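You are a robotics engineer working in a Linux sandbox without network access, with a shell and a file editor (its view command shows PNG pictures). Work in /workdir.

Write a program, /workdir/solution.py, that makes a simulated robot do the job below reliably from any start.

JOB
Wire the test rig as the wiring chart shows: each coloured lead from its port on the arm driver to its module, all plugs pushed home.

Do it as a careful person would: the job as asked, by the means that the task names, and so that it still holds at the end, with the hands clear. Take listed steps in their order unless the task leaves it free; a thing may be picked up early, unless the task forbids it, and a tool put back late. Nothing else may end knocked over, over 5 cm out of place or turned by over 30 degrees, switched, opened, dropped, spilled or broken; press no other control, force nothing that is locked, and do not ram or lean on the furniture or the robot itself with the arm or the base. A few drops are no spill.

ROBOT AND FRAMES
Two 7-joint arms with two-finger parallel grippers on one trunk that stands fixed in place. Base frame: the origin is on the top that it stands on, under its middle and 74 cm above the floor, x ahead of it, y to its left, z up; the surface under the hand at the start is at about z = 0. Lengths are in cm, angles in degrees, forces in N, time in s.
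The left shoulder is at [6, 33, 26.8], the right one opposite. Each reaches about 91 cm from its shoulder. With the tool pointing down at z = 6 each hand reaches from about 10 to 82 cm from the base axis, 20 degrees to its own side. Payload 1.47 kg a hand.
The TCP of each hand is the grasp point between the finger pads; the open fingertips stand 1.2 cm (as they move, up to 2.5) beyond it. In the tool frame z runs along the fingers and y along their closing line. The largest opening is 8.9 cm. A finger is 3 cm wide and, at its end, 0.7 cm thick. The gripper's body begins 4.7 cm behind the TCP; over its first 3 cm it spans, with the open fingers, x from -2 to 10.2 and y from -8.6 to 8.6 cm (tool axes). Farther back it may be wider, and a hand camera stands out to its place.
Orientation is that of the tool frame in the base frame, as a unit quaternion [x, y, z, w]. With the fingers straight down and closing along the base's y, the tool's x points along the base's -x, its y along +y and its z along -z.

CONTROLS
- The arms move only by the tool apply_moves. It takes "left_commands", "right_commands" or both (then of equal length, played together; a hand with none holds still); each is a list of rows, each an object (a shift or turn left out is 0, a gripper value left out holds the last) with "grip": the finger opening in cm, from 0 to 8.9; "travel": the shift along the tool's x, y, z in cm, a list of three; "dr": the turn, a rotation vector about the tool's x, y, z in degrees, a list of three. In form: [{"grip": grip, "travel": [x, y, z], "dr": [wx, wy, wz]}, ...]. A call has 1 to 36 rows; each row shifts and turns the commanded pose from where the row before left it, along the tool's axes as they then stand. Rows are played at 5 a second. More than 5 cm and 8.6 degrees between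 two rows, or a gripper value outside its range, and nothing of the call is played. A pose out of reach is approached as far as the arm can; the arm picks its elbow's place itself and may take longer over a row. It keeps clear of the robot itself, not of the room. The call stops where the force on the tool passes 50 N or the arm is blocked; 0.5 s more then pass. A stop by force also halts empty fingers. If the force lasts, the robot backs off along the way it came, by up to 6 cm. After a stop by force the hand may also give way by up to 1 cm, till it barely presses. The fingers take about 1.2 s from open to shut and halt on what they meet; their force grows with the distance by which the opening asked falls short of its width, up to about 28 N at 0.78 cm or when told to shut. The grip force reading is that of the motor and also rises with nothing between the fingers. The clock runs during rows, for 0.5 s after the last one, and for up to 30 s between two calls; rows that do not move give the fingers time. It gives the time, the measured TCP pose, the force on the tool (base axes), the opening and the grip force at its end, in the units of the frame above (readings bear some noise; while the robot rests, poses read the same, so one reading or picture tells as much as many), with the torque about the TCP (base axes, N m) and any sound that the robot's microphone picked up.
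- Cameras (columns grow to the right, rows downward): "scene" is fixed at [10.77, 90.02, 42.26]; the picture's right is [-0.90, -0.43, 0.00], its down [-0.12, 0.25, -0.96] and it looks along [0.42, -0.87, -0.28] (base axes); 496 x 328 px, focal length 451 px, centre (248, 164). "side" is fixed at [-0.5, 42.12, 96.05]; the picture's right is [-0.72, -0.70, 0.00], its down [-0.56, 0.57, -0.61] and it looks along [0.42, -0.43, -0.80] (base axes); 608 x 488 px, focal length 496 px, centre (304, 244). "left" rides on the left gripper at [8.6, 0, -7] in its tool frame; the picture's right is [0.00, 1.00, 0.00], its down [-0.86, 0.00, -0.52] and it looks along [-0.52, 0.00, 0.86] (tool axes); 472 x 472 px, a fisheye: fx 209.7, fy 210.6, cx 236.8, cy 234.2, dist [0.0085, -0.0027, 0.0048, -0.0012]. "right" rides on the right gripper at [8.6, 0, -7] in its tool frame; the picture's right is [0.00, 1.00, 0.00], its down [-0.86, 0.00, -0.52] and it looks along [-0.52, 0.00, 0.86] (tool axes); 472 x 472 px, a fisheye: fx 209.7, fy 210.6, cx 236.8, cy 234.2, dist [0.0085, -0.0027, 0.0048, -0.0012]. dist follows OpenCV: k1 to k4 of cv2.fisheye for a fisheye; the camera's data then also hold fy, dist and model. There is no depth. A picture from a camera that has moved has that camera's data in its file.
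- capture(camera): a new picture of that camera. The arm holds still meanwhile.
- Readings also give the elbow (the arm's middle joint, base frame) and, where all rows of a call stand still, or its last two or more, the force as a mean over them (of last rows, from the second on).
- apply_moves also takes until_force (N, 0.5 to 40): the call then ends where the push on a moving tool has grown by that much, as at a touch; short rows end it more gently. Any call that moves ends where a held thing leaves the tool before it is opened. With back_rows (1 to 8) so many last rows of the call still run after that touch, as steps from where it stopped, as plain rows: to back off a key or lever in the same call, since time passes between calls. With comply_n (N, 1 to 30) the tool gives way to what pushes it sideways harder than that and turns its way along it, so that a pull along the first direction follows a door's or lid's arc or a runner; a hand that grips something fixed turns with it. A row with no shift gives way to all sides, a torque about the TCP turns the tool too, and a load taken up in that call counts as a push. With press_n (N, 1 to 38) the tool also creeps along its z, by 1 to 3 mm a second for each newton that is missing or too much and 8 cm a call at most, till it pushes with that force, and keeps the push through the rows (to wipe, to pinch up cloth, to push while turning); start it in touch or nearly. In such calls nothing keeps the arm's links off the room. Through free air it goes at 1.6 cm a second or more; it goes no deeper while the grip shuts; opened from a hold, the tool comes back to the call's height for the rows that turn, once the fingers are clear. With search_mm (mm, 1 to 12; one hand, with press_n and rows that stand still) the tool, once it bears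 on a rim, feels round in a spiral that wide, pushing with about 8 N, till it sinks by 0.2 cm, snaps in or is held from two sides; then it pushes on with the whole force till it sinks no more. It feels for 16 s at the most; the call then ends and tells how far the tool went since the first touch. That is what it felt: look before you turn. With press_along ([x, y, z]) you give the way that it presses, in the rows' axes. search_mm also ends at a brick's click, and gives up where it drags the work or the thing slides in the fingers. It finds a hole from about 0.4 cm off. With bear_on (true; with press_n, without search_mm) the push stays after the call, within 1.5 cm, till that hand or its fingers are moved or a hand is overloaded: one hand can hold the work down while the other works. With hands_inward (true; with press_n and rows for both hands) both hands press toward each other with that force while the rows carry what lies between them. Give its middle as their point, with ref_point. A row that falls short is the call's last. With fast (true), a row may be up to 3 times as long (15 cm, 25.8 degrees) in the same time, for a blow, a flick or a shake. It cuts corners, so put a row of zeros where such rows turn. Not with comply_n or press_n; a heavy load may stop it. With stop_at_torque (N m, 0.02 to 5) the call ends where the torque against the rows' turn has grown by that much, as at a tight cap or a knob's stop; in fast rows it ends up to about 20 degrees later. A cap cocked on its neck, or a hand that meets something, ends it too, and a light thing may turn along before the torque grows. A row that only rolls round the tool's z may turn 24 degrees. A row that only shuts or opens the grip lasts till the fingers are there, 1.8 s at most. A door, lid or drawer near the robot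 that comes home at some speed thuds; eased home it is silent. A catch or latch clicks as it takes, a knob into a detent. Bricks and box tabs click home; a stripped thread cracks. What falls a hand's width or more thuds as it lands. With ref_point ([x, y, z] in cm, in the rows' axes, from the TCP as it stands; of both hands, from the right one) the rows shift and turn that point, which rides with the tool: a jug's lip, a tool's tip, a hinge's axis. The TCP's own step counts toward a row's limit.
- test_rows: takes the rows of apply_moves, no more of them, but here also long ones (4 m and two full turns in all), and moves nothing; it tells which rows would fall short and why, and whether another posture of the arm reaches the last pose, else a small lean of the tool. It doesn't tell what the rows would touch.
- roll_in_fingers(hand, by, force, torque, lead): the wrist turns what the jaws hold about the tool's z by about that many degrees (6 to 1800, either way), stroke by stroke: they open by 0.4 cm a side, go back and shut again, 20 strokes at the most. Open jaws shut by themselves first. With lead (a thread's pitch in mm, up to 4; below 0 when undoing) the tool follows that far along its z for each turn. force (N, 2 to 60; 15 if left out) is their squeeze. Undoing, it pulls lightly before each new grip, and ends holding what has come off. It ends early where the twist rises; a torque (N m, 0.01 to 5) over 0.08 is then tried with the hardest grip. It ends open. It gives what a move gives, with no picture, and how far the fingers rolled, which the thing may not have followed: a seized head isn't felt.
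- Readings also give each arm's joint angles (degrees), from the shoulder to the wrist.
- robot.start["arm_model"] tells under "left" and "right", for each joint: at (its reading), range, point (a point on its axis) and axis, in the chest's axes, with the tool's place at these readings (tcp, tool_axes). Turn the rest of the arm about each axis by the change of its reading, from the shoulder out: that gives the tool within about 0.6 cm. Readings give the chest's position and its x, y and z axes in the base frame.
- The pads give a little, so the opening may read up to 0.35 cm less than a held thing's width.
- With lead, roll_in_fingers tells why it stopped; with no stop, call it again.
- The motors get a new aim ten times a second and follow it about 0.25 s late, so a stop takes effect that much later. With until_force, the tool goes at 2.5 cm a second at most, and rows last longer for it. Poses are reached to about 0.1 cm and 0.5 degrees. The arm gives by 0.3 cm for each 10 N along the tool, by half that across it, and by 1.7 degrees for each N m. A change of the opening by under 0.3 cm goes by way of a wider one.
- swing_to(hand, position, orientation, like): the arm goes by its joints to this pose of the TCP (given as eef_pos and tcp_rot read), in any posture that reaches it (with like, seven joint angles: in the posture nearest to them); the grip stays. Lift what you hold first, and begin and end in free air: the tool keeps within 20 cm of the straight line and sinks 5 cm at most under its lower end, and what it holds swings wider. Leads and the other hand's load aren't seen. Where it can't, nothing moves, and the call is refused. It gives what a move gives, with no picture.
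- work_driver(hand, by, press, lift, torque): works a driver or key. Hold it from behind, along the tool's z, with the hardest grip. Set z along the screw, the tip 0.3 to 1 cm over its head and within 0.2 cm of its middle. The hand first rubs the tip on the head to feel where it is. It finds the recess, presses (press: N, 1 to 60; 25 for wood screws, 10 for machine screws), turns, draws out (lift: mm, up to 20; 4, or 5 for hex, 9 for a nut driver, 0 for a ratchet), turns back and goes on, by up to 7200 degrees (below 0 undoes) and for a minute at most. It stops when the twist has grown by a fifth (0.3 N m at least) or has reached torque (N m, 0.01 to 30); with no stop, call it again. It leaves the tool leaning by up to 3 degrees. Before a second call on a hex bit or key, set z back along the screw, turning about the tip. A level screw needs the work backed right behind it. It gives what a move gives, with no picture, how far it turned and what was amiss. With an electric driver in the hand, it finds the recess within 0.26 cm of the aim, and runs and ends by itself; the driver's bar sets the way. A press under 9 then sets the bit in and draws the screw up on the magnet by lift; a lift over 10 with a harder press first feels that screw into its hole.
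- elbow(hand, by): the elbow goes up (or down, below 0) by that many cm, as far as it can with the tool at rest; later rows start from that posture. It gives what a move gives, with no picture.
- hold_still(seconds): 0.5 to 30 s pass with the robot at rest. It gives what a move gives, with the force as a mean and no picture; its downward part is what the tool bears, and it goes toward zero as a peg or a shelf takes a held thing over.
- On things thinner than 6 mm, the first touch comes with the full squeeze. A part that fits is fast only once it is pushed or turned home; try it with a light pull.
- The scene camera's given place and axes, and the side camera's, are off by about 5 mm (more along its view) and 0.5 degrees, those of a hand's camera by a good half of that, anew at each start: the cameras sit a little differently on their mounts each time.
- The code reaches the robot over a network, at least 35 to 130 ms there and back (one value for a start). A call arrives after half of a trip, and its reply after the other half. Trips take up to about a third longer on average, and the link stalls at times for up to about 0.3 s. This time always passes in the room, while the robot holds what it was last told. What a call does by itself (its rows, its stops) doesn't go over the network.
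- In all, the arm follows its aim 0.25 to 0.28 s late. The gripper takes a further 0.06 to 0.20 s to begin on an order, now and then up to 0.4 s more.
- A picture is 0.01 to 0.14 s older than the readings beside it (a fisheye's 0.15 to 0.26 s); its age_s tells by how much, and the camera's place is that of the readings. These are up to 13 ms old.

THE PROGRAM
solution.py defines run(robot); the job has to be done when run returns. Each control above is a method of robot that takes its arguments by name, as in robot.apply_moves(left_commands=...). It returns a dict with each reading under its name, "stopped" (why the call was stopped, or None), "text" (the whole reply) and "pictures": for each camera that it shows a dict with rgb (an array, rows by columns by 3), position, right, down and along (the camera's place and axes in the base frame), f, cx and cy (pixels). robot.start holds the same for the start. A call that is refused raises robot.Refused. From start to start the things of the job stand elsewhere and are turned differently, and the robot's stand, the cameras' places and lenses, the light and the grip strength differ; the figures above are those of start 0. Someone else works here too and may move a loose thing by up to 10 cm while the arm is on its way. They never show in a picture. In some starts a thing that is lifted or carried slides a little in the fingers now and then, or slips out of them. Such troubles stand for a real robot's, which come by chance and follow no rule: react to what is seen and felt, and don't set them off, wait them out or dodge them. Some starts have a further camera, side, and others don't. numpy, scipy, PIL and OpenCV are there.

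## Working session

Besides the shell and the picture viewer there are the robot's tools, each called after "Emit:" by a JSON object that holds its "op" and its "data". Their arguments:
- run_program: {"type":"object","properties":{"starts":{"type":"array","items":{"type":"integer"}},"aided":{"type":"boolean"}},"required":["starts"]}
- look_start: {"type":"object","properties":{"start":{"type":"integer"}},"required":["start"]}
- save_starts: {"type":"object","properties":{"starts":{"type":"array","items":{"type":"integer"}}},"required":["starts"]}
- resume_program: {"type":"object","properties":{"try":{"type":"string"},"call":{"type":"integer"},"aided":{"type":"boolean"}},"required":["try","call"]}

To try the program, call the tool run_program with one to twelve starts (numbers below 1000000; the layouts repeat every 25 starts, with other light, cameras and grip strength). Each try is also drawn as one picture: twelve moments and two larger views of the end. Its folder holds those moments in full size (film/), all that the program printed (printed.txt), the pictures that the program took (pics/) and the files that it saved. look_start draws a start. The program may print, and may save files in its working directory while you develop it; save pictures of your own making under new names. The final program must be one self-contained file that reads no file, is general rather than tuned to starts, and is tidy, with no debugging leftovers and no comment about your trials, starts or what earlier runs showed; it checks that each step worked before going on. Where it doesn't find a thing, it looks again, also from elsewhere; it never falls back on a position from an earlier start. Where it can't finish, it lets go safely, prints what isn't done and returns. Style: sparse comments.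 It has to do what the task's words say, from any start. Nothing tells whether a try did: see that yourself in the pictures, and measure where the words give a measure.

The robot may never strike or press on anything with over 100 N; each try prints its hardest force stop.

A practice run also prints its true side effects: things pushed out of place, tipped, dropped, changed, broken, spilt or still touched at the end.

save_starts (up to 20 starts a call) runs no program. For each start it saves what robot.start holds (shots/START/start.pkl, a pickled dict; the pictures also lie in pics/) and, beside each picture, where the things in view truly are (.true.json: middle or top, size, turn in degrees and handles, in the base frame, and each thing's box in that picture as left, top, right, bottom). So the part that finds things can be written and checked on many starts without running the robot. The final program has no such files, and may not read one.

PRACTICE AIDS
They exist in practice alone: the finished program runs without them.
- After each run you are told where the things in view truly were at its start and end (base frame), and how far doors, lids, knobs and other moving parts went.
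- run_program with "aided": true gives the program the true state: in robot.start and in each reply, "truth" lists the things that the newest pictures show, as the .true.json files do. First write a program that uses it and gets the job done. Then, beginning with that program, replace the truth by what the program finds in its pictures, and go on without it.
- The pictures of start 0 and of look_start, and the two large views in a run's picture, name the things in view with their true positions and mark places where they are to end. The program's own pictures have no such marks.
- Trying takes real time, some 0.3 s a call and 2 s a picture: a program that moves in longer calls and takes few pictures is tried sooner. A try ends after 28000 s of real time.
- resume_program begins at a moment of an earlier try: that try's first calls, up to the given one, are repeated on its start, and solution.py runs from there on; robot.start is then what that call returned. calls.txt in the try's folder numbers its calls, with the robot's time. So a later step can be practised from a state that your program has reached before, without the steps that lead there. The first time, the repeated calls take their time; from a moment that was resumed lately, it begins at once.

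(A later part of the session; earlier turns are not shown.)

```bash
cd /workdir && cat src/h_job.py; cat dev/hook.py; cat dev/sum.sh
```

```text
# Hand poses (x, y, z, yaw, pitch) to look from: first in the base frame for the left hand, then in the rig's frame.
SEARCH = [(38, 12, 27), (38, 2, 27), (44, 20, 27), (33, -10, 27), (32, 14, 30), (50, 5, 30), (42, -18, 27)]
SOCKET_VIEWS = [(-2.5, 20, 13, 10, 25), (-7, 8, 10, 40, 0), (-7, -4, 10, -30, 0), (-2.5, -20, 13, 0, 25)]
CHART_VIEWS = [(1, -10, 25, 0, 60), (1, 0, 25, 0, 60), (-3, -16, 24, -5, 65), (3, 6, 28, 10, 55)]
BENCH_VIEWS = [(-13, -20, 17, 38, 9), (5, -6, 16, -10, -22), (-14, 3, 16, -5, -5), (2, 31, 16, 35, -30)]
MORE_VIEWS = [(-11, 22, 16, 15, -10), (0, 10, 16, 20, -20), (-2, -20, 16, 0, -20)]
CARRY = 8.5  # the height of a carried plug
MOVES = 60


class Stuck(Exception):
    pass


def mirrored(hand, x, y, z, yaw=0., pitch=0.):
    return posed(x, y * hand.side, z, yaw * hand.side, pitch)


def look_from(hand, frame):
    hand.straighten()
    hand.travel(frame, grip=WIDE)
    return hand.look()


def withdraw(hand):
    hand.travel(hand.ground.inv() * mirrored(hand, 36, 46, 32, 30))


def locate_rig(hand):
    """The rig's rough pose in the base frame, once two views agree on it."""
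    found = []
    for pose in SEARCH:
        rig, score = find_rig(look_from(hand, mirrored(hand, *pose)))
        if score > 0.45:
            if any(np.linalg.norm(rig.o - other.o) < 2 and abs(rig.yaw - other.yaw) < 4 for other in found):
                return rig
            found.append(rig)
    raise Stuck('the rig was not found')


def set_up(robot):
    """Find the rig and give the hand on its side, calibrated on the sockets, with the views taken for that."""
    hand, idle = Hand(robot, 'left'), Hand(robot, 'right')
    withdraw(idle)
    rig = locate_rig(hand)
    if rig.o[1] < -2:
        withdraw(hand)
        hand = idle
    views = []
    for shift in (0, 2, -2):
        views += [look_from(hand, rig * (mirrored(hand, *pose) + [-abs(shift) / 2, shift, 0])) for pose in SOCKET_VIEWS]
        for reach in (1.4, 0.6, 0.3):
            rig, agreeing = adjust(rig, views, hand.mount, reach)
        if agreeing >= 10:
            hand.ground, hand.frame = rig, rig.inv() * hand.frame
            for view in views:
                view.given = rig.inv() * view.given
            return hand, views
    raise Stuck('the sockets were not found')


def read_wiring(hand, views):
    for pose in CHART_VIEWS:
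        hand.move(hand.at_height(20))
        chart = look_from(hand, mirrored(hand, *pose))
        if wiring := read_chart(chart, views):
            return wiring
        views = views + [look_from(hand, posed(-1, y + pose[1] / 4, 14, 0, 30)) for y in (20, -20)]
    raise Stuck('the chart could not be read')


def guessed_plug(wire):
    """Stands in for a plug that can't be made out at the start of this wire."""
    ahead = unit((wire[0] - wire[4]) * [1, 1, 0])
    return Plug(flat(*(wire[0] + TAIL * ahead)[:2], np.degrees(np.arctan2(ahead[1], ahead[0])), HALF), None, 0.)


def as_lead(plugs, wire, loop, before):
    """A lead from what was seen of it, with its ends in the same order as before."""
    if len(plugs) == 1 and span(wire) > LENGTH:
        wire = resample(wire[distances(wire) < LENGTH])
    plugs = plugs + [guessed_plug(wire), guessed_plug(wire[::-1])][len(plugs):]

    def shift(plugs):
        return sum(np.linalg.norm(a.middle - b.middle) for a, b in zip(plugs, before.plugs))
    if before and shift(plugs[::-1]) < shift(plugs):
        plugs, wire = plugs[::-1], wire[::-1]
    return Lead(plugs, wire, loop)


class Job:
    def __init__(self, hand, wiring):
        self.hand, self.wiring = hand, wiring
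        self.leads, self.plan = {}, []
        self.tries, self.misses, self.tugs = Counter(), Counter(), defaultdict(list)  # for each plug
        self.seated = {}  # the colour in each socket where a plug was felt to go home
        self.least_depth = {}  # a plug seen farther out than this is pushed again
        self.held, self.thickness = None, 0.  # the plug's pose in the hand, and the opening on it

    def survey(self):
        hand, views = self.hand, []
        for poses in (BENCH_VIEWS, MORE_VIEWS):
            frames = [mirrored(hand, *pose) for pose in poses]
            frames.sort(key=lambda f: f.o[1], reverse=bool(hand.frame.o[1] > 0))
            views += [look_from(hand, frame) for frame in frames]
            bench = Bench(views, self.seated)
            if bench.complete:
                break
        self.leads = {c: as_lead(bench.plugs[c], bench.wires[c], bench.loops[c], self.leads.get(c))
                      for c in HUES if bench.wires[c] is not None}
        depths = {(p.socket, c): p.pose.o[0] for c in HUES for p in bench.plugs[c]}
        still = {s: c for s, c in self.seated.items() if depths.get((s, c), -9) > self.least_depth[s]}
        self.seated = {} if hand.heard('pop') > len(self.seated) - len(still) else still
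        for socket, colour in self.seated.items():
            self.least_depth[socket] = max(self.least_depth[socket], min(depths[socket, colour], 0.03) - 0.12)

    def undone(self):
        return [c for c, sockets in self.wiring.items() if any(self.seated.get(s) != c for s in sockets)]

    def work(self):
        for _ in range(MOVES):
            self.survey()
            if not self.undone():
                return
            planner = Planner(self.hand, self.leads, self.wiring, self.seated, self.tries)
            self.plan = planner.improve(self.plan, 1 if self.plan else 6)
            while self.plan:
                colour, end, goal = self.plan[0]
                at_goal = self.leads[colour].plugs[end].socket == goal
                self.tries[colour, end] += 1
                if not (self.push_home(colour, end) if at_goal else self.carry_out(colour, end, goal)):
                    break
                self.plan.pop(0)
                if not at_goal:
                    break

    def carry_out(self, colour, end, goal):
        """After a missed grasp the plug is first taken elsewhere by its front, then by its wire."""
        lead, misses = self.leads[colour], self.misses[colour, end]
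        plug, other = lead.plugs[end], lead.plugs[1 - end]
        ways = self.ways(colour, end, goal, FRONT_GRASPS if misses >= 1 else GRASPS + FRONT_GRASPS)
        if plug.socket is None and (not ways or misses >= 2):
            self.tug(colour, end)
            self.misses[colour, end] = 0
            return False
        grasp, to = ways[0] if ways else (GRASPS[0], goal)
        if not self.take(colour, end, grasp):
            return False
        if grasp in GRASPS:
            self.back_out(plug, obstacles(self.leads, colour, end))
        moved = lead.after(end, to)[0]
        target = moved.plugs[end]
        passing = [other.pose + [-2, 0, 7]] if lead.flips(end, target.pose.o[1]) and abs(other.pose.yaw) < 30 else []
        if target.socket is None:
            done = self.carry(passing, target.pose + UP)
        else:
            done = self.carry(passing, target.pose + [-2.5, 0, 0]) and self.insert(colour, to)
        self.put_down(plug.pose)
        if done:
            self.leads[colour] = moved
        return done and (to == goal or isinstance(goal, tuple))

    def ways(self, colour, end, goal, grasps):
        """Grasps that have room at the plug, each with the goal, or with a free spot near it if it can't serve there."""
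        hand, lead, balls = self.hand, self.leads[colour], obstacles(self.leads, colour, end)
        plug, target = lead.plugs[end], lead.after(end, goal)[0].plugs[end]

        def serves(grasp, goal):
            here, there = (grasp_frame(p.pose, grasp) for p in (plug, lead.after(end, goal)[0].plugs[end]))
            return feasible(hand, there) and abs(hand.wrist(there)[2] - hand.wrist(here)[2]) < 175

        def trouble(spot):
            moved, strain = lead.after(end, spot)
            return (strain + awkwardness(hand, moved.plugs[end]) + crowding(moved.plugs[end], balls) @ LAYING
                    + np.linalg.norm(target.pose.o[:2] - spot) / 12 + 0.2 * self.tries[colour, end] * np.random.rand())

        ways = ways_in(hand, plug, grasps, balls)
        grasps = sorted(ways, key=lambda g: grasps.index(g) + 6.5 * bool(ways[g]) + 0.5 * self.tries[colour, end] * np.random.rand())
        for goal in [goal] + sorted(SPOTS, key=trouble):
            if serving := [(g, goal) for g in grasps if serves(g, goal)]:
                return serving
        return []

    def come_down(self, frame, opening, way):
        """Bring the open fingers to frame, till they touch something."""
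        hand = self.hand
        if way:
            hand.grip(0)
            hand.move(way[0] + 4 * UP, within=0.1)
            hand.move(way[0], step=1, until_force=3)
            hand.move(way[1], step=0.7, until_force=6, within=0.15)
            hand.grip(opening)
        else:
            hand.move(frame * Frame(2.2 * UP), grip=opening, within=0.15)
        hand.move(frame, step=0.4, until_force=3.5, within=0.3)

    def take(self, colour, end, grasp):
        """Come down on a plug, with a last look on the way, and shut the fingers on it."""
        hand, plug = self.hand, self.leads[colour].plugs[end]
        lying = plug.middle[2] < 1.02 and abs(plug.pose.pitch) < 4
        pose = flat(*plug.pose.o[:2], plug.pose.yaw, HALF) if lying else posed(*plug.pose.o, plug.pose.yaw, plug.pose.pitch)
        self.misses[colour, end] += 0.5
        if not hand.hover(grasp_frame(pose, grasp) * Frame(5.5 * UP), 3.2):
            return False
        seen, overlap = fit_plug([hand.look()], colour, pose, (0.3, 0.3, 0, 5, 0, 0))
        if not overlap or overlap[0] < 0.7 or np.linalg.norm(seen.o - pose.o) > 1:
            return False
        self.misses[colour, end] += 0.5
        frame, opening = grasp_frame(seen, grasp), opening_for(grasp)
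        self.come_down(frame, opening, way_in(hand, frame, opening, Plug(seen).top, obstacles(self.leads, colour, end)))
        if hand.near(frame, 0.4):
            if grasp in PIN_GRASPS:
                hand.move(frame + -0.7 * seen.A[:, 0], step=0.4, within=0.15)
            hand.grip(0)
            if abs(hand.width - (2 * WIRE if grasp in PIN_GRASPS else 2 * HALF)) < 0.25:
                held = hand.frame.inv() * seen
                self.held, self.thickness = posed(held.o[0], 0, held.o[2], 180 * grasp[3], held.pitch), hand.width
                self.misses[colour, end] = 0
                return True
        self.let_go(opening)
        return False

    def back_out(self, plug, balls):
        """Draw the held plug out of its socket, or from under what lies over its front."""
        near = plug.pose.into(balls[balls[:, 2] > 0.55, :3])
        clear = self.hand.frame + -3 * plug.pose.A[:, 0] + 0.3 * UP * (plug.socket is None)
        if (plug.socket is not None or (abs(near[:, :2] + [0.7, 0]) < [2.8, 2.2]).all(1).any()) and feasible(self.hand, clear):
            self.hand.move(clear, step=0.7)

    def holding(self):
        if self.hand.width < 0.7 * self.thickness:
            self.held = None
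        return self.held is not None

    def holding_at(self, pose):
        """The hand's frame that puts the held plug at this pose."""
        return pose * self.held.inv()

    def carry(self, passing, target):
        """Lift the plug and bring it to target; it goes over its partner side by side, so that the wire rolls over."""
        hand = self.hand
        start = hand.frame * self.held
        lifted, over = (Frame([min(p.o[0], x), p.o[1], CARRY], p.A) for p, x in ((start, -1.5), (target, -4)))
        passing = [p for p in passing if feasible(hand, self.holding_at(p))]
        return (hand.move(*map(self.holding_at, [lifted, *passing, over]), step=3.5) and self.holding()
                and hand.move(self.holding_at(target), step=2.5) and self.holding())

    def check_hold(self, colour):
        """See whether the plug still sits well in the fingers, and how far along."""
        hand = self.hand
        pose, overlap = fit_plug([hand.look()], colour, hand.frame * self.held, (0.3, 0, 0, 0, 0, 0), (9, 6, 3), held=True)
        if not self.holding() or not overlap or overlap[0] < 0.4:
            return False
        shift = (hand.frame * self.held).into(pose.o)[0] * (overlap[0] > 0.65)
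        # From the camera a plug that slid back looks like one that slid down.
        self.held = self.held * Frame([shift, 0, 0] if shift > -0.3 else [shift / 2, 0, shift / 2])
        return True

    def press(self, force, **search):
        along = FLIP @ self.hand.frame.A.T @ [1, 0, 0]
        self.hand.heard('snap')
        self.hand.play([{'grip': 0}] * 4, press_n=force, press_along=along.tolist(), **search)
        return self.hand.heard('snap')

    def insert(self, colour, socket):
        hand, home = self.hand, Frame(socket_at(socket))
        for force, search in ((18, 4), (24, 8)):
            if not self.check_hold(colour) or not feasible(hand, self.holding_at(home)):
                break
            if not hand.move(self.holding_at(home + [-1.3, 0, 0]), within=0.06) or not self.holding():
                break
            if self.press(force, search_mm=search):
                self.seated[socket], self.least_depth[socket] = colour, -0.15
            elif not self.holding():
                break
            elif not self.check_hold(colour) or (hand.frame * self.held).o[0] < -0.35:
                hand.move(hand.frame + [-2, 0, 0], step=1)
                continue
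            self.let_go()
            return True
        return False

    def push_home(self, colour, end):
        """Press a plug that sits in its socket, but isn't known to be home."""
        if not self.take(colour, end, GRASPS[1]):
            return False
        done = self.press(20) or self.holding() and (self.hand.frame * self.held).o[0] > -0.2
        if done:
            socket = self.leads[colour].plugs[end].socket
            self.seated[socket], self.least_depth[socket] = colour, -0.4
        self.let_go()
        return done

    def put_down(self, *elsewhere):
        """Lay a plug that is still held on the table, clear of the rig, and leave."""
        hand = self.hand
        if not self.holding():
            return
        for pose in (hand.frame * self.held, *elsewhere):
            spot, now = flat(min(pose.o[0], -5), pose.o[1], pose.yaw, HALF + 0.05), hand.frame * self.held
            if now.o[2] > 2.5:
                hand.move(self.holding_at(spot + (now.o[2] - spot.o[2]) * UP))
            if not self.holding() or hand.move(self.holding_at(spot), step=0.6, until_force=3) or hand.stopped:
                break
        self.let_go()

    def let_go(self, opening=JAWS):
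        """Open and rise; a wire that pulls at the fingers is given slack, so that it drops off."""
        hand, self.held = self.hand, None
        hand.grip(opening)
        hand.move(hand.frame + 6 * UP)
        for _ in range(3):
            slack = hand.frame + 3 * unit(hand.force * [1, 1, 0])
            if np.linalg.norm(hand.force) > 4.5 and feasible(hand, slack):
                hand.move(slack)

    def pinches(self, wire, balls):
        """Places to pinch the wire near its start, with their cost, their distance along it and the way in."""
        along = distances(wire)
        for k, flip in itertools.product(np.flatnonzero((along > 2.2)[:-2] & (along < 17)[:-2]), (0, 180)):
            ahead = wire[k - 2] - wire[k + 2]
            frame = posed(*wire[k, :2], TIPS + max(wire[k, 2] - 0.7, 0) - 0.15, np.degrees(np.arctan2(ahead[1], ahead[0])) + flip)
            if feasible(self.hand, frame):
                way = way_in(self.hand, frame, PINCH, wire[max(k - 3, 0):k + 4, 2].max() + 0.4, balls[balls[:, 2] > 0.4])
                lying = max(0.3 - finger_gap(frame, PINCH, balls[balls[:, 2] <= 0.4]), 0)
                cost = 0.2 * along[k] + 4 * lying + (6 if way is None else 0.6 * bool(way)) + 0.4 * np.random.rand()
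                yield cost + abs(self.hand.wrist(frame)[1] - 50) / 200, along[k], frame, way

    def tug(self, colour, end):
        """Pull a plug that the fingers can't get at to a free place, by its wire; each time harder and by another part."""
        hand, lead, earlier = self.hand, self.leads[colour], self.tugs[colour, end]
        plug, other, around = lead.plugs[end], lead.plugs[1 - end], obstacles(self.leads, colour, end, 20)
        _, along, frame, way = min(self.pinches(lead.wire[::1 - 2 * end], around), default=[0, 0, None, None],
                                   key=lambda p: p[0] + sum(abs(p[1] - e) < 2 for e in earlier))
        if frame is None:
            return
        earlier.append(along)
        slack, reach = np.clip((along - 3) / 6, 0, 1), np.linalg.norm((plug.pose.o - frame.o)[:2])

        def trouble(there):
            return (awkwardness(hand, there) + crowding(there, around) @ TAKING + abs(there.pose.yaw) / 60
                    + max(there.pose.o[0] + 3.5, 0) + 0.15 * max(-10 - there.pose.o[0], 0) + max(abs(there.middle[1]) - RIG_HALF, 0)
                    + max(np.linalg.norm(there.middle - other.middle) - 29, 0))

        def cost(to):
            line = (plug.pose.o - to.o) * [1, 1, 0]
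            towed = flat(*(to.o + reach * unit(line))[:2], np.degrees(np.arctan2(line[1], line[0])), HALF)
            towed = towed if np.linalg.norm(line) > reach else plug.pose
            return ((1 - slack) * trouble(Plug(to * frame.inv() * plug.pose)) + slack * trouble(Plug(towed))
                    + 9 * (not feasible(hand, to)) + 0.1 * abs(np.linalg.norm(to.o - frame.o) - 4)
                    + 2 * max(-finger_gap(to + (frame.o - to.o) / 2 + UP, 0.4, around), 0))
        turns = (0, np.clip(-plug.pose.yaw, -60, 60))
        to = min((posed(*frame.o + [dx, dy, 0], frame.yaw + by) for dx in range(-12, 7, 2) for dy in range(-10, 11, 2)
                  for by in turns), key=cost)
        if hand.hover(frame + 6 * UP, PINCH):
            self.come_down(frame, PINCH, way)
            hand.move(hand.frame + 0.08 * UP)
            hand.grip(0)
            if hand.width > 0.2:
                hand.move(hand.frame + UP)
                hand.move(to + 1.2 * UP, step=1, until_force=min(2 + 3 * len(earlier), 14))
                hand.move(hand.frame + -0.7 * UP, until_force=3)
        self.let_go(PINCH)


def run(robot):
    job = None
    try:
        hand, views = set_up(robot)
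        job = Job(hand, read_wiring(hand, views))
        job.work()
    except (Stuck, robot.Refused) as error:
        print('Stopped:', error)
    if job is None:
        print('Not done: no lead is plugged in.')
        return
    print(f'Not done: {", ".join(job.undone())}.' if job.undone() else 'All leads are plugged in as the chart shows.')
    with suppress(robot.Refused):
        job.put_down()
        job.hand.travel(mirrored(job.hand, -12, 8, 26), grip=WIDE)


import pickle,time,sys,traceback
np.set_printoptions(precision=2,suppress=True,linewidth=200)
LOG=[];T0=time.time();CLOCK=[0];SURV=[];LIMIT=2000
OUT=open('log.txt','w') if 'NOLOG' not in globals() else None
def say(*a): print('%4.0f/%5.1f'%(time.time()-T0,CLOCK[0]),*a,file=OUT,flush=True)
def fp(f): return '(%.2f %.2f %.2f y%.0f p%.1f)'%(*f.o,f.yaw,f.pitch)
def _look(self):
    self.read(self.robot.hold_still(seconds=0.5))
    r=self.robot.capture(camera=self.name)
    tags=[f.name for f in traceback.extract_stack()[-5:-1]]
    LOG.append(dict(pic=r['pictures'][self.name],width=self.width,frame=(self.frame.o,self.frame.A),ground=(self.ground.o,self.ground.A),tags=tags,truth=r.get('truth'),mount=self.mount.copy(),clock=CLOCK[0]))
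    if CLOCK[0]>LIMIT: raise Stuck('debug time limit')
    v=View(r['pictures'][self.name],self.mount,self.width,self.ground);v.n=len(LOG)-1
    return v
Hand.look=_look
_read=Hand.read
def read(self,reply):
    _read(self,reply);CLOCK[0]=reply['clock']
    ex=[l for l in reply['text'].splitlines() if not l.startswith(('left_','right_','clock','chest','left joints','right joints','stops so far','picture','arm_model')) and l.strip()]
    ex=[e.replace('the commanded pose','cp').replace('the force on the tool changed by as much as was asked','FORCE')[:130] for e in ex if not(e.endswith('as far as the arm can: row 1') and False)]
    if ex and CLOCK[0]>0: say('      #',self.name,ex,fp(self.frame),np.round(self.joints),reply[self.name+'_contact_force'],self.width)
Hand.read=read
def trace(owner,name,fmt=lambda r,*a,**k:repr(r)):
    g=globals() if owner is None else None
    f=g[name] if g else getattr(owner,name)
    def w(*a,**k):
        r=f(*a,**k)
        t=fmt(r,*a,**k)
        if t: say(name,t)
        return r
    if g: g[name]=w
    else: setattr(owner,name,w)
def fmtplan(plan): return ' '.join('%s%d>%s'%(c[0],e,str(g).replace(' ','')) for c,e,g in plan)
trace(None,'find_rig',lambda r,*a:fp(r[0])+' %.2f'%r[1])
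trace(None,'adjust',lambda r,*a:fp(r[0])+' %d %s'%(r[1],a[2]) if a[3]<0.5 else '')
trace(None,'read_chart')
def _fit(r,views,colour,guess,spread,*a,**k):
    if sys._getframe(2).f_code.co_name in('take','check_hold'): return '  #%d %s d=%s'%(views[0].n,fp(r[0]),fp(guess.inv()*r[0]))+str(np.array(r[1]))
trace(None,'fit_plug',_fit)
def _bench(r,b,views,seated):
    SURV.append(([v.n for v in views],dict(seated)))
    return 'S%d %s'%(len(SURV)-1,b.complete)+''.join('\n        %-6s'%c+' | '.join('%s %s q%.2f'%(p.socket,fp(p.pose),p.quality) for p in b.plugs[c])+(' L=%.1f'%span(b.wires[c]) if b.wires[c] is not None else '') for c in HUES)
trace(Bench,'__init__',_bench)
trace(Planner,'improve',lambda r,s,*a:'%.1f (%.1f) %s'%(s.cost(r),s.cost(r[:1]),fmtplan(r)))
trace(Job,'ways',lambda r,*a:str(r[:2]))
for n in('take','carry','check_hold','press','insert','push_home','tug'):
    trace(Job,n,lambda r,s,*a,**k:'%s hand %s %s w=%.2f %s'%(r,fp(s.hand.frame),np.round(s.hand.joints).astype(int),s.hand.width,'plug '+fp(s.hand.frame*s.held) if s.held else ''))
trace(Job,'carry_out',lambda r,s,*a:'===== %s %s'%(a,r))
trace(Hand,'move',lambda r,s,*a,**k:'' if r or s.stopped else 'SHORT want %s got %s %s'%(fp(a[-1]),fp(s.frame),np.round(s.joints)))
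_st=Hand.straighten
def straighten(self):
    j=self.joints;_st(self)
    if j is not self.joints: say('straighten',np.round(j),np.round(self.joints))
Hand.straighten=straighten
_run=run
def run(robot):
    try: _run(robot)
    except Exception: traceback.print_exc(file=sys.stdout)
    finally: pickle.dump(dict(log=LOG,surveys=SURV),open('log.pkl','wb'))
trace(Hand,'grip',lambda r,s,o:'   -> %.2f at %s'%(s.width,fp(s.frame)) if o==0 and s.width>0.1 and abs(s.width-1.6)>0.06 else '')
#!/bin/bash
for d in /workdir/runs/$1*; do echo "## $d $(tail -1 $d/printed.txt)"; python3 - $d/log.txt ${2:-190} <<'P'
import sys,re
line='';W=int(sys.argv[2]);last=''
for l in open(sys.argv[1]):
    l=l.rstrip();t=l[:10].split('/')[-1].strip();r=l[10:].strip()
    if l.startswith('        ') and '#' not in l[:20]: continue
    m=re.search(r"===== \('(\w)\w+', (\d), (.*)\) (\w+)",l)
    if m:
        line+=' %s%s>%s%s'%(m[1],m[2],m[3].replace(' ',''),'' if m[4]=='True' else '!');continue
    if re.search(r'find_rig|read_chart \{|adjust|fit_plug|check_hold True|take True|carry True|press 1|insert True|__init__ S\d+ True|heard: snap|ways \[\(\(1.95, 0, -0.3, 0\)|straighten|improve',l):
        if 'improve' in l and not last: last=1;print('  ',r[:W])
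        if '__init__' in l: line+=' '+r.split()[1]
        continue
    if line: print('  ',line);line=''
    r=r.replace('left hand out of reach, approached as far as the arm can','OOR').replace("; cp now lies on the row's line, as far along as the tool got",'').replace('stopped in row ','stop').replace(' (left hand)','')
    print(t,re.sub(' +',' ',r)[:W])
print('  ',line,'end',t)
P
done
```

Emit:
{"op": "run_program", "data": {"starts": [308,313,343,345,311,312]}}

```text
start 308: the program ran to its end; ended at 640 s after 374 calls; force stops 0; side effects: none; picture: runs/022_start308/film.png
truly, at the start (base frame, cm): yellow lead middle [25.8, 0.6, 0.3]; yellow plug middle [37.3, 4.6, 0.8], turned -88.0 degrees; yellow plug middle [37.5, -2.6, 0.8], turned -88.0 degrees; red lead middle [16.2, -9.1, 0.3]; red plug middle [28.4, -8.6, 0.8], turned -105.0 degrees; red plug middle [26.5, -15.6, 0.8], turned -105.0 degrees; green lead middle [26.1, 17.7, 0.3]; green plug middle [38.5, 20.7, 0.8], turned -89.0 degrees; green plug middle [36.8, 13.5, 0.8], turned -92.0 degrees; blue lead middle [26.2, 19.4, 0.4]; blue plug middle [36.7, 24.3, 0.8], turned -85.0 degrees; blue plug middle [38.8, 17.4, 0.8], turned -87.0 degrees; rubber pad middle [30.0, -30.8, 1.4], turned -90.0 degrees; folded red t-shirt middle [24.0, 53.8, 3.1], turned -89.0 degrees; thumb nut middle [21.7, -30.8, 1.5], turned -90.0 degrees; clamp plate middle [38.0, -37.0, 2.3], turned -90.0 degrees
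truly, at the end (base frame, cm): yellow lead middle [30.8, 2.8, 2.0]; yellow plug middle [40.9, 13.9, 4.1], turned -90.0 degrees; yellow plug middle [41.0, -8.5, 4.1], turned -90.0 degrees; red lead middle [32.4, 19.9, 3.2]; red plug middle [40.9, 9.3, 4.1], turned -90.0 degrees; red plug middle [41.0, 31.5, 4.0], turned -90.0 degrees; green lead middle [30.7, -6.4, 2.1]; green plug middle [40.9, 4.7, 4.1], turned -90.0 degrees; green plug middle [41.0, -17.5, 4.1], turned -90.0 degrees; blue lead middle [30.7, 12.5, 3.0]; blue plug middle [40.9, 22.5, 4.0], turned -90.0 degrees; blue plug middle [40.9, 0.1, 4.1], turned -90.0 degrees; relay middle [30.0, -44.0, 2.4], turned -90.0 degrees; vacuum pump middle [30.0, -37.8, 3.8], turned -90.0 degrees; clamp plate middle [38.0, -37.0, 2.3], turned -90.0 degrees; large parts board middle [29.5, -37.0, 1.0], turned -90.0 degrees
All leads are plugged in as the chart shows.

start 313: the program ran to its end; ended at 554 s after 318 calls; force stops 0; side effects: none; picture: runs/022_start313/film.png
truly, at the start (base frame, cm): yellow lead middle [20.1, -3.1, 0.3]; yellow plug middle [29.6, 4.2, 0.8], turned -66.0 degrees; yellow plug middle [32.5, -2.4, 0.8], turned -66.0 degrees; red lead middle [16.9, -16.9, 0.3]; red plug middle [24.0, -6.9, 0.8], turned -53.0 degrees; red plug middle [28.4, -12.7, 0.8], turned -53.0 degrees; green lead middle [10.0, 15.2, 0.4]; green plug middle [20.0, 21.7, 0.8], turned -78.0 degrees; green plug middle [22.5, 14.8, 0.8], turned -74.0 degrees; blue lead middle [19.0, 15.3, 0.3]; blue plug middle [31.1, 17.0, 0.8], turned -98.0 degrees; blue plug middle [30.1, 9.9, 0.8], turned -99.0 degrees; folded red t-shirt middle [19.0, 53.8, 3.1], turned -89.0 degrees; folded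 red t-shirt middle [19.3, 54.2, 1.0], turned -91.0 degrees
truly, at the end (base frame, cm): yellow lead middle [26.8, 1.1, 2.7]; yellow plug middle [35.9, 13.9, 4.0], turned -89.0 degrees; yellow plug middle [36.0, -8.5, 4.0], turned -90.0 degrees; red lead middle [26.7, 20.5, 3.5]; red plug middle [35.9, 9.3, 4.1], turned -90.0 degrees; red plug middle [36.0, 31.5, 4.1], turned -90.0 degrees; green lead middle [25.9, -5.4, 2.0]; green plug middle [35.9, 4.7, 4.1], turned -90.0 degrees; green plug middle [35.9, -17.5, 4.0], turned -91.0 degrees; blue lead middle [25.8, 10.7, 1.9]; blue plug middle [35.9, 22.5, 4.0], turned -90.0 degrees; blue plug middle [35.9, 0.2, 4.1], turned -92.0 degrees; leaflet middle [50.9, -62.0, 15.4], turned -90.0 degrees; clamp plate middle [33.0, -37.0, 2.3], turned -90.0 degrees; relay middle [25.0, -44.0, 2.4], turned -90.0 degrees; vacuum pump middle [25.0, -37.8, 3.8], turned -90.0 degrees
All leads are plugged in as the chart shows.

start 343: the program ran to its end; ended at 758 s after 458 calls; force stops 0; side effects: none; picture: runs/022_start343/film.png
truly, at the start (base frame, cm): yellow lead middle [14.1, -1.3, 0.4]; yellow plug middle [24.2, 5.6, 0.8], turned -68.0 degrees; yellow plug middle [25.9, -0.1, 0.8], turned -71.0 degrees; red lead middle [15.6, -5.9, 0.4]; red plug middle [27.7, -7.3, 0.8], turned -114.0 degrees; red plug middle [24.9, -13.8, 0.8], turned -113.0 degrees; green lead middle [18.3, 22.9, 0.4]; green plug middle [26.4, 31.9, 0.8], turned -59.0 degrees; green plug middle [30.3, 25.7, 0.8], turned -65.0 degrees; blue lead middle [22.3, 23.2, 0.4]; blue plug middle [34.0, 19.2, 0.8], turned -127.0 degrees; blue plug middle [29.4, 13.3, 0.8], turned -122.0 degrees; rubber pad middle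 [25.0, -30.8, 1.4], turned -90.0 degrees; clamp plate middle [33.0, -37.0, 2.3], turned -90.0 degrees
truly, at the end (base frame, cm): yellow lead middle [25.8, 3.0, 1.8]; yellow plug middle [35.9, 13.9, 4.0], turned -90.0 degrees; yellow plug middle [35.9, -8.5, 4.0], turned -90.0 degrees; red lead middle [25.7, 20.3, 2.1]; red plug middle [35.9, 31.5, 4.1], turned -90.0 degrees; red plug middle [35.9, 9.3, 4.1], turned -90.0 degrees; green lead middle [26.8, -6.0, 3.4]; green plug middle [36.0, -17.4, 4.0], turned -91.0 degrees; green plug middle [35.9, 4.7, 4.0], turned -90.0 degrees; blue lead middle [25.6, 11.1, 2.1]; blue plug middle [35.9, 22.5, 4.0], turned -88.0 degrees; blue plug middle [35.9, 0.2, 4.1], turned -91.0 degrees; leaflet middle [50.9, -62.0, 15.4], turned -90.0 degrees; clamp plate middle [33.0, -37.0, 2.3], turned -90.0 degrees; relay middle [25.0, -44.0, 2.4], turned -90.0 degrees; vacuum pump middle [25.0, -37.8, 3.8], turned -90.0 degrees
All leads are plugged in as the chart shows.

start 345: the program ran to its end; ended at 479 s after 293 calls; force stops 0; side effects: none; picture: runs/022_start345/film.png
truly, at the start (base frame, cm): yellow lead middle [24.4, 3.0, 0.3]; yellow plug middle [36.1, 6.5, 0.8], turned -90.0 degrees; yellow plug middle [36.0, -0.7, 0.8], turned -90.0 degrees; red lead middle [23.5, -16.7, 0.3]; red plug middle [33.4, -9.5, 0.8], turned -71.0 degrees; red plug middle [35.7, -16.3, 0.8], turned -71.0 degrees; green lead middle [18.9, 20.1, 0.5]; green plug middle [27.4, 28.8, 0.8], turned -64.0 degrees; green plug middle [30.9, 22.6, 0.8], turned -60.0 degrees; blue lead middle [19.5, 17.5, 0.4]; blue plug middle [31.4, 15.2, 0.8], turned -119.0 degrees; blue plug middle [28.0, 8.7, 0.8],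 turned -116.0 degrees; rubber pad middle [30.0, -30.8, 1.4], turned -90.0 degrees; folded red t-shirt middle [24.0, 53.8, 3.1], turned -89.0 degrees; folded red t-shirt middle [24.3, 54.2, 1.0], turned -91.0 degrees; thumb nut middle [21.7, -30.8, 1.5], turned -90.0 degrees
truly, at the end (base frame, cm): yellow lead middle [30.8, 2.7, 2.0]; yellow plug middle [40.9, 13.9, 4.1], turned -90.0 degrees; yellow plug middle [41.0, -8.5, 4.0], turned -90.0 degrees; red lead middle [31.5, 20.2, 3.7]; red plug middle [41.0, 9.3, 4.0], turned -90.0 degrees; red plug middle [40.9, 31.5, 4.1], turned -90.0 degrees; green lead middle [31.4, -6.0, 3.5]; green plug middle [40.9, -17.5, 4.1], turned -90.0 degrees; green plug middle [40.9, 4.7, 4.0], turned -90.0 degrees; blue lead middle [30.7, 11.2, 2.1]; blue plug middle [40.9, 22.5, 4.0], turned -90.0 degrees; blue plug middle [41.0, 0.1, 4.0], turned -90.0 degrees; relay middle [30.0, -44.0, 2.4], turned -90.0 degrees; vacuum pump middle [30.0, -37.8, 3.8], turned -90.0 degrees; clamp plate middle [38.0, -37.0, 2.3], turned -90.0 degrees; large parts board middle [29.5, -37.0, 1.0], turned -90.0 degrees
All leads are plugged in as the chart shows.

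start 311: the program ran to its end; ended at 585 s after 328 calls; force stops 0; side effects: none; picture: runs/022_start311/film.png
truly, at the start (base frame, cm): yellow lead middle [27.6, 0.7, 0.3]; yellow plug middle [38.4, 6.2, 0.8], turned -80.0 degrees; yellow plug middle [39.7, -0.9, 0.8], turned -80.0 degrees; red lead middle [27.3, -13.7, 0.3]; red plug middle [38.3, -8.4, 0.8], turned -81.0 degrees; red plug middle [39.3, -15.5, 0.8], turned -81.0 degrees; green lead middle [27.5, 24.3, 0.3]; green plug middle [38.9, 28.9, 0.8], turned -85.0 degrees; green plug middle [39.5, 21.7, 0.8], turned -85.0 degrees; blue lead middle [22.3, 15.7, 0.3]; blue plug middle [34.3, 18.0, 0.8], turned -96.0 degrees; blue plug middle [33.5, 10.9, 0.8], turned -96.0 degrees; rubber pad middle [30.0, -30.8, 1.4], turned -90.0 degrees; clamp plate middle [38.0, -37.0, 2.3], turned -90.0 degrees; folded red t-shirt middle [24.0, 53.8, 3.1], turned -89.0 degrees; vacuum pump middle [30.0, -37.8, 3.8], turned -90.0 degrees
truly, at the end (base frame, cm): yellow lead middle [30.9, 3.8, 1.8]; yellow plug middle [40.9, 13.9, 4.0], turned -89.0 degrees; yellow plug middle [40.9, -8.4, 4.0], turned -92.0 degrees; red lead middle [31.2, 19.9, 3.6]; red plug middle [41.0, 9.3, 4.0], turned 68.0 degrees; red plug middle [40.9, 31.5, 4.1], turned -90.0 degrees; green lead middle [31.9, -6.5, 2.9]; green plug middle [41.0, -17.5, 4.1], turned -90.0 degrees; green plug middle [40.9, 4.7, 4.0], turned -90.0 degrees; blue lead middle [30.7, 11.4, 2.1]; blue plug middle [40.9, 22.5, 4.1], turned -90.0 degrees; blue plug middle [40.9, 0.2, 4.0], turned -92.0 degrees; relay middle [30.0, -44.0, 2.4], turned -90.0 degrees; vacuum pump middle [30.0, -37.8, 3.8], turned -90.0 degrees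; clamp plate middle [38.0, -37.0, 2.3], turned -90.0 degrees; leaflet middle [55.9, -62.0, 15.4], turned -90.0 degrees
All leads are plugged in as the chart shows.

start 312: the program ran to its end; ended at 2010 s after 1119 calls; force stops 1, the hardest at 50 N; side effects: none; picture: runs/022_start312/film.png
truly, at the start (base frame, cm): yellow lead middle [26.7, -9.0, 0.4]; yellow plug middle [34.5, 0.4, 0.8], turned -61.0 degrees; yellow plug middle [38.5, -5.7, 0.8], turned -57.0 degrees; red lead middle [26.5, -12.6, 0.5]; red plug middle [38.9, -14.2, 0.8], turned -112.0 degrees; red plug middle [35.4, -20.5, 0.8], turned -111.0 degrees; green lead middle [23.5, 28.2, 0.4]; green plug middle [34.2, 34.1, 0.8], turned -78.0 degrees; green plug middle [35.5, 27.2, 0.8], turned -82.0 degrees; blue lead middle [27.7, 24.6, 0.3]; blue plug middle [39.6, 21.5, 0.8], turned -122.0 degrees; blue plug middle [35.6, 15.5, 0.8], turned -117.0 degrees; folded red t-shirt middle [24.0, 53.8, 3.1], turned -89.0 degrees
truly, at the end (base frame, cm): yellow lead middle [31.6, 4.8, 1.9]; yellow plug middle [41.0, 13.9, 4.0], turned -90.0 degrees; yellow plug middle [41.0, -8.4, 4.0], turned -91.0 degrees; red lead middle [29.9, 13.8, 1.1]; red plug middle [40.1, 23.2, 0.8], turned -114.0 degrees; red plug middle [38.9, 1.4, 1.2], turned -177.0 degrees; green lead middle [32.0, -6.3, 2.9]; green plug middle [41.0, -17.5, 4.0], turned -90.0 degrees; green plug middle [41.0, 4.7, 4.0], turned -90.0 degrees; blue lead middle [30.9, 12.0, 1.6]; blue plug middle [41.0, 22.5, 4.0], turned -90.0 degrees; blue plug middle [41.0, 0.1, 4.0], turned -91.0 degrees; relay middle [30.0, -44.0, 2.4], turned -90.0 degrees; vacuum pump middle [30.0, -37.8, 3.8], turned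 -90.0 degrees; clamp plate middle [38.0, -37.0, 2.3], turned -90.0 degrees; large parts board middle [29.5, -37.0, 1.0], turned -90.0 degrees
Stopped: debug time limit
Not done: red.
```

```bash
cd /workdir && dev/sum.sh 022_start312 200 | cut -c1-220 | head -230
```

```text
## /workdir/runs/022_start312 Not done: red.
   improve 21.8 (1.1) y0>2 y1>6 r0>(-19.5,11) g0>4 g1>7 b0>5 b1>1 r1>3 r0>0
    S0 y0>2 S1 y1>6 S2
163.3 ways [((1.7, -15, -0.22, 0), (-19.5, 7)), ((-0.6, 0, -0.3, 0), (-19.5, 7))]
    g0>(-19.5,7) S3
207.7 ways [((2.4, 15, -0.22, 0), 1), ((2.9, 15, -0.22, 0), 1)]
    b1>1 S4
261.5 ways [((2.4, 15, -0.22, 0), 5), ((2.9, 0, -0.3, 0), 5)]
    b0>5 S5
308.2 ways [((2.9, 15, -0.22, 0), 3)]
    r0>3 S6
354.9 ways [((1.7, -15, -0.22, 0), (-19.5, 20)), ((-2.3, 0, -0.5, 0), (-19.5, 20))]
376.0 # left ["stop2: FORCE"] (-20.56 19.96 2.91 y-0 p-15.2) [ 40. -25. -30. 176. -13. 42. -156.] [-0.3, 0.0, 0.5] 1.61
    g1>(-19.5,20) S7 r1>(-5,-20) S8 r1>(-5,-2.5) S9 g0>4 S10
526.0 ways [((2.4, 15, -0.22, 0), 7), ((2.9, 15, -0.22, 0), 7)]
548.4 # left ['OOR: row 1'] (-18.07 16.60 10.86 y70 p14.9) [ 60. -45. -22. 172. -33. 63. -47.] [0.0, -0.5, 0.0] 1.61
    g1>7 S11
577.9 ways []
600.4 grip -> 0.33 at (-7.65 -1.22 3.84 y31 p0.2)
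607.2 tug None hand (-13.88 -1.27 10.19 y31 p0.3) [ 72 -10 -22 150 -7 40 -94] w=1.54
    r1>0! S12
621.7 ways [((2.9, 15, -0.22, 0), 0)]
644.7 grip -> 0.38 at (-7.37 2.17 3.34 y35 p15.1)
646.8 take False hand (-7.44 2.09 9.37 y36 p15.0) [ 42 -5 3 148 -25 37 -79] w=2.39
    r1>0! S13
663.8 ways []
685.4 # left ["stop3: FORCE"] (-4.34 2.51 6.79 y-46 p0.3) [ -49. 40. 85. 139. -55. 52. -150.] [-1.1, -0.3, 4.5] 1.49
689.5 tug None hand (-4.46 2.59 12.62 y-46 p0.4) [ -58 41 99 138 -48 60 -154] w=1.50
    r1>0! S14
709.4 ways []
729.8 # left ["stop4: FORCE"] (-4.59 2.44 6.81 y-48 p0.1) [ -49. 40. 86. 140. -54. 52. -152.] [0.7, -1.3, 0.7] 1.43
733.9 tug None hand (-4.66 2.51 12.78 y-48 p0.2) [ -58 41 100 138 -48 61 -156] w=1.49
    r1>0! S15
753.4 ways []
774.7 # left ["stop3: FORCE"] (-4.55 2.52 6.77 y-49 p0.5) [ -50. 40. 86. 140. -54. 51. -153.] [-0.6, 0.0, 1.5] 1.49
778.8 tug None hand (-4.22 2.57 12.86 y-49 p0.6) [ -58 40 99 137 -47 60 -157] w=1.51
    r1>0! S16
798.3 ways []
812.6 # left ["stop4: FORCE"] (-4.51 2.35 6.85 y-51 p0.3) [ -49. 39. 85. 139. -54. 51. -156.] [-1.8, -0.1, 1.6] 1.46
816.7 tug None hand (-4.45 2.42 12.84 y-51 p0.1) [ -58 40 99 137 -47 60 -159] w=1.46
    r1>0! S17
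837.3 ways []
855.0 # left ["stop3: FORCE"] (-4.61 2.60 6.86 y-50 p0.1) [ -50. 40. 86. 140. -54. 52. -154.] [-0.1, 0.0, 2.5] 1.51
859.1 tug None hand (-4.51 2.63 12.98 y-50 p0.4) [ -59 41 100 138 -47 61 -158] w=1.50
    r1>0! S18
879.8 ways []
894.7 # left ["stop3: FORCE"] (-4.52 2.59 6.86 y-52 p0.2) [ -50. 38. 86. 140. -53. 51. -157.] [-0.4, 0.7, 2.9] 1.49
898.8 tug None hand (-4.47 2.59 12.94 y-52 p-0.0) [ -58 40 99 137 -46 60 -160] w=1.49
    r1>0! S19
918.5 ways []
933.5 # left ["stop4: FORCE"] (-4.50 2.20 6.73 y-52 p0.1) [ -48. 37. 84. 140. -52. 50. -158.] [-0.9, -0.7, 2.5] 1.52
937.8 tug None hand (-4.36 2.38 12.67 y-52 p0.3) [ -58 38 99 137 -45 59 -162] w=1.47
    r1>0! S20
957.2 ways []
975.6 # left ["stop4: FORCE"] (-4.46 2.19 6.74 y-53 p0.3) [ -48. 41. 85. 139. -55. 52. -157.] [-1.9, -1.7, 1.3] 1.48
979.7 tug None hand (-4.30 2.29 12.70 y-53 p0.3) [ -57 41 98 137 -48 61 -161] w=1.48
    r1>0! S21
999.0 ways []
1017. 6 # left ["stop4: FORCE"] (-4.54 2.44 6.78 y-55 p0.1) [ -49. 43. 86. 139. -57. 54. -158.] [-0.4, 0.0, 1.8] 1.47
1021. 6 tug None hand (-4.51 2.57 13.04 y-54 p0.3) [ -58 44 100 137 -50 63 -161] w=1.47
    r1>0! __init__
1041. 7 ways []
1057. 2 # left ["stop6: FORCE"] (-4.75 2.28 6.04 y-59 p0.0) [ -48. 81. 94. 137. -81. 86. -150.] [-0.1, 0.5, 1.8] 1.49
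1060. 5 # left ['heard: pop'] (-4.72 2.36 6.15 y-59 p0.2) [ -48. 82. 94. 137. -81. 86. -151.] [0.0, 0.4, -0.1] 1.48
1061. 5 tug None hand (-4.86 2.34 12.02 y-59 p0.4) [ -48 79 103 135 -73 91 -151] w=1.48
    r1>0! __init__
1110. 1 press 0 hand (-2.33 -6.83 6.16 y-1 p-1.2) [ 45 16 -1 126 1 39 -138] w=1.59 plug (0.08 -6.86 3.99 y-1 p-0.9)
1113. 4 push_home True hand (-2.31 -6.76 12.24 y-1 p-1.0) [ 44 9 0 124 1 47 -138] w=2.38
1122. 5 press 0 hand (-2.47 15.51 6.09 y0 p-0.8) [ 30 -2 -12 151 -1 32 -162] w=1.62 plug (0.11 15.54 3.91 y0 p-1.0)
1125. 8 push_home True hand (-2.42 15.50 12.09 y0 p-0.6) [ 29 -12 -12 148 -3 44 -160] w=2.41
1135. 5 press 0 hand (-2.30 -2.29 6.19 y-0 p-1.4) [ 38 12 1 132 0 37 -141] w=1.60 plug (0.04 -2.27 3.99 y-0 p-1.3)
1138. 8 push_home True hand (-2.38 -2.27 12.24 y-0 p-1.4) [ 37 4 2 130 1 46 -142] w=2.41
1148. 3 press 0 hand (-2.26 -24.48 6.19 y-0 p-0.9) [ 50 39 7 91 -5 52 -122] w=1.60 plug (0.10 -24.48 3.97 y-0 p-1.1)
1151. 2 # left ['stop2: the force on the tool passed its limit at 50 N (the readings are from after the stop); cp is now the'] (-1.47 -24.44 8.28 y-0 p-0.1) [ 49. 37. 7. 90. -5. 53. -122.] [-0.4, 0.7, 0.4] 
1151. 2 push_home True hand (-1.47 -24.44 8.28 y-0 p-0.1) [ 49 37 7 90 -5 53 -122] w=2.41
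1159. 6 press 0 hand (-2.18 -15.45 5.97 y-1 p-0.9) [ 42 27 9 111 -5 44 -128] w=1.61 plug (0.10 -15.48 3.99 y-1 p-0.9)
1163. 1 push_home True hand (-2.14 -15.36 12.01 y-1 p-1.1) [ 41 21 10 109 -4 52 -129] w=2.41
1163. 1 ways []
1163. 1 tug None hand (-2.14 -15.36 12.01 y-1 p-1.1) [ 41 21 10 109 -4 52 -129] w=2.41
    r1>0! __init__
1177. 8 ways []
1177. 8 tug None hand (2.17 30.96 16.06 y35 p-30.0) [ 5 12 -20 113 14 84 -166] w=8.88
    r1>0! __init__
1202. 4 ways []
1202. 4 tug None hand (-12.69 -20.01 17.25 y38 p9.1) [ 55 14 12 109 -13 60 -68] w=8.88
    r1>0! __init__
1227. 7 ways []
1227. 7 tug None hand (1.85 30.95 16.08 y35 p-29.7) [ 5 12 -20 114 14 84 -166] w=8.88
    r1>0! __init__
1255. 2 ways []
1255. 2 tug None hand (-13.02 -20.06 17.27 y38 p9.0) [ 57 14 10 109 -13 60 -68] w=8.88
    r1>0! __init__
1280. 2 ways []
1280. 2 tug None hand (1.86 31.18 15.91 y35 p-29.9) [ 6 12 -21 114 14 84 -166] w=8.88
    r1>0! __init__
1300. 8 ways []
1300. 8 tug None hand (-12.90 -19.92 16.99 y38 p9.0) [ 56 14 11 109 -13 60 -68] w=8.88
    r1>0! __init__
1326. 3 ways []
1326. 3 tug None hand (1.79 30.82 15.89 y35 p-30.1) [ 6 12 -21 114 14 84 -166] w=8.88
    r1>0! __init__
1351. 3 ways []
1351. 3 tug None hand (-13.02 -20.04 17.14 y38 p8.6) [ 58 14 8 109 -12 60 -69] w=8.88
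    r1>0! __init__
1371. 9 ways []
1371. 9 tug None hand (1.90 31.19 15.88 y35 p-30.0) [ 7 12 -22 114 14 84 -166] w=8.88
    r1>0! __init__
1397. 0 ways []
1397. 0 tug None hand (-13.01 -20.21 17.21 y38 p8.9) [ 60 14 7 109 -12 60 -69] w=8.88
    r1>0! __init__
1423. 3 ways []
1423. 3 tug None hand (1.59 31.29 16.05 y35 p-29.9) [ 8 12 -23 114 14 84 -166] w=8.88
    r1>0! __init__
1450. 2 ways []
1450. 2 tug None hand (-12.99 -19.82 17.14 y38 p9.0) [ 60 14 6 109 -12 60 -69] w=8.88
    r1>0! __init__
1475. 8 ways []
1475. 8 tug None hand (1.70 30.94 16.07 y35 p-29.8) [ 9 12 -24 114 14 84 -166] w=8.88
    r1>0! __init__
1501. 3 ways []
1501. 3 tug None hand (-12.97 -19.80 17.02 y38 p9.0) [ 60 13 6 110 -12 59 -69] w=8.88
    r1>0! __init__
1526. 4 ways []
1526. 4 tug None hand (1.88 31.09 15.71 y35 p-29.9) [ 10 13 -26 114 15 84 -167] w=8.88
    r1>0! __init__
1552. 0 ways []
1552. 0 tug None hand (-13.01 -19.88 16.87 y38 p8.7) [ 62 14 5 110 -11 60 -70] w=8.88
    r1>0! __init__
1572. 5 ways []
1572. 5 tug None hand (2.28 30.72 16.13 y35 p-30.2) [ 13 14 -28 113 16 85 -167] w=8.88
    r1>0! __init__
1597. 2 ways []
1597. 2 tug None hand (-13.01 -19.89 17.20 y38 p9.3) [ 64 13 2 110 -11 60 -70] w=8.88
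    r1>0! __init__
1622. 4 ways []
1622. 4 tug None hand (1.76 30.93 15.95 y35 p-29.9) [ 13 12 -28 114 15 84 -167] w=8.88
    r1>0! __init__
1647. 0 ways []
1647. 0 tug None hand (-12.85 -19.93 16.87 y38 p8.8) [ 64 14 2 110 -11 59 -70] w=8.88
    r1>0! __init__
1670. 9 ways []
1670. 9 tug None hand (2.15 31.16 16.05 y35 p-30.1) [ 16 14 -32 113 16 85 -168] w=8.88
    r1>0! __init__
1695. 7 ways []
1695. 7 tug None hand (-13.01 -20.01 17.30 y38 p8.9) [ 67 13 -1 109 -10 60 -70] w=8.88
    r1>0! __init__
1719. 9 ways []
1719. 9 tug None hand (1.99 31.02 16.09 y35 p-30.2) [ 16 14 -32 113 16 85 -168] w=8.88
    r1>0! __init__
1743. 4 ways []
1743. 4 tug None hand (-13.03 -19.81 16.99 y38 p9.3) [ 68 13 -2 110 -10 59 -70] w=8.88
    r1>0! __init__
1785. 6 press 0 hand (-2.03 6.93 6.23 y-0 p-0.8) [ 40 4 -11 144 2 33 -152] w=1.60 plug (0.09 6.94 3.98 y-0 p-0.9)
1788. 7 push_home True hand (-2.15 6.78 12.23 y0 p-0.5) [ 40 -5 -10 141 -1 44 -150] w=2.40
1788. 7 ways []
1788. 7 tug None hand (-2.15 6.78 12.23 y0 p-0.5) [ 40 -5 -10 141 -1 44 -150] w=2.40
    r1>0! __init__
1803. 5 ways []
1803. 5 tug None hand (-12.84 -19.90 17.04 y38 p8.8) [ 67 14 -1 110 -10 59 -71] w=8.88
    r1>0! __init__
1827. 7 ways []
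1827. 7 tug None hand (2.02 31.30 16.05 y35 p-29.9) [ 18 14 -35 113 16 85 -168] w=8.88
    r1>0! __init__
1852. 7 ways []
1852. 7 tug None hand (-13.08 -20.14 17.36 y38 p8.9) [ 70 14 -3 109 -9 60 -71] w=8.88
    r1>0! __init__
1877. 4 ways []
1877. 4 tug None hand (1.82 30.76 16.11 y35 p-30.0) [ 20 13 -36 114 17 85 -168] w=8.88
    r1>0! __init__
1929. 5 # left ["stop2: FORCE"] (-10.09 23.99 2.88 y30 p-17.6) [ 29. -3. -30. 157. 11. 41. -160.] [-0.1, -0.6, 0.1] 1.58
    r0>(-9,24.5) __init__
1948. 0 ways []
1960. 0 # left ["stop6: FORCE"] (-8.33 16.38 2.53 y18 p0.3) [ 46. -6. -29. 164. -8. 21. -138.] [1.2, -1.2, 1.0] 1.57
1962. 1 grip -> 0.31 at (-8.35 16.47 2.58 y18 p0.3)
1968. 2 tug None hand (-10.45 20.48 8.77 y2 p0.2) [ 37 -30 -29 167 -22 41 -150] w=1.55
    r0>0! __init__
2010. 2 # left ['heard: thud'] (-12.03 7.93 25.96 y0 p-0.1) [ 52. -35. -12. 142. -7. 72. -136.] [-0.2, -0.9, 0.0] 8.86
    end 2010.
```

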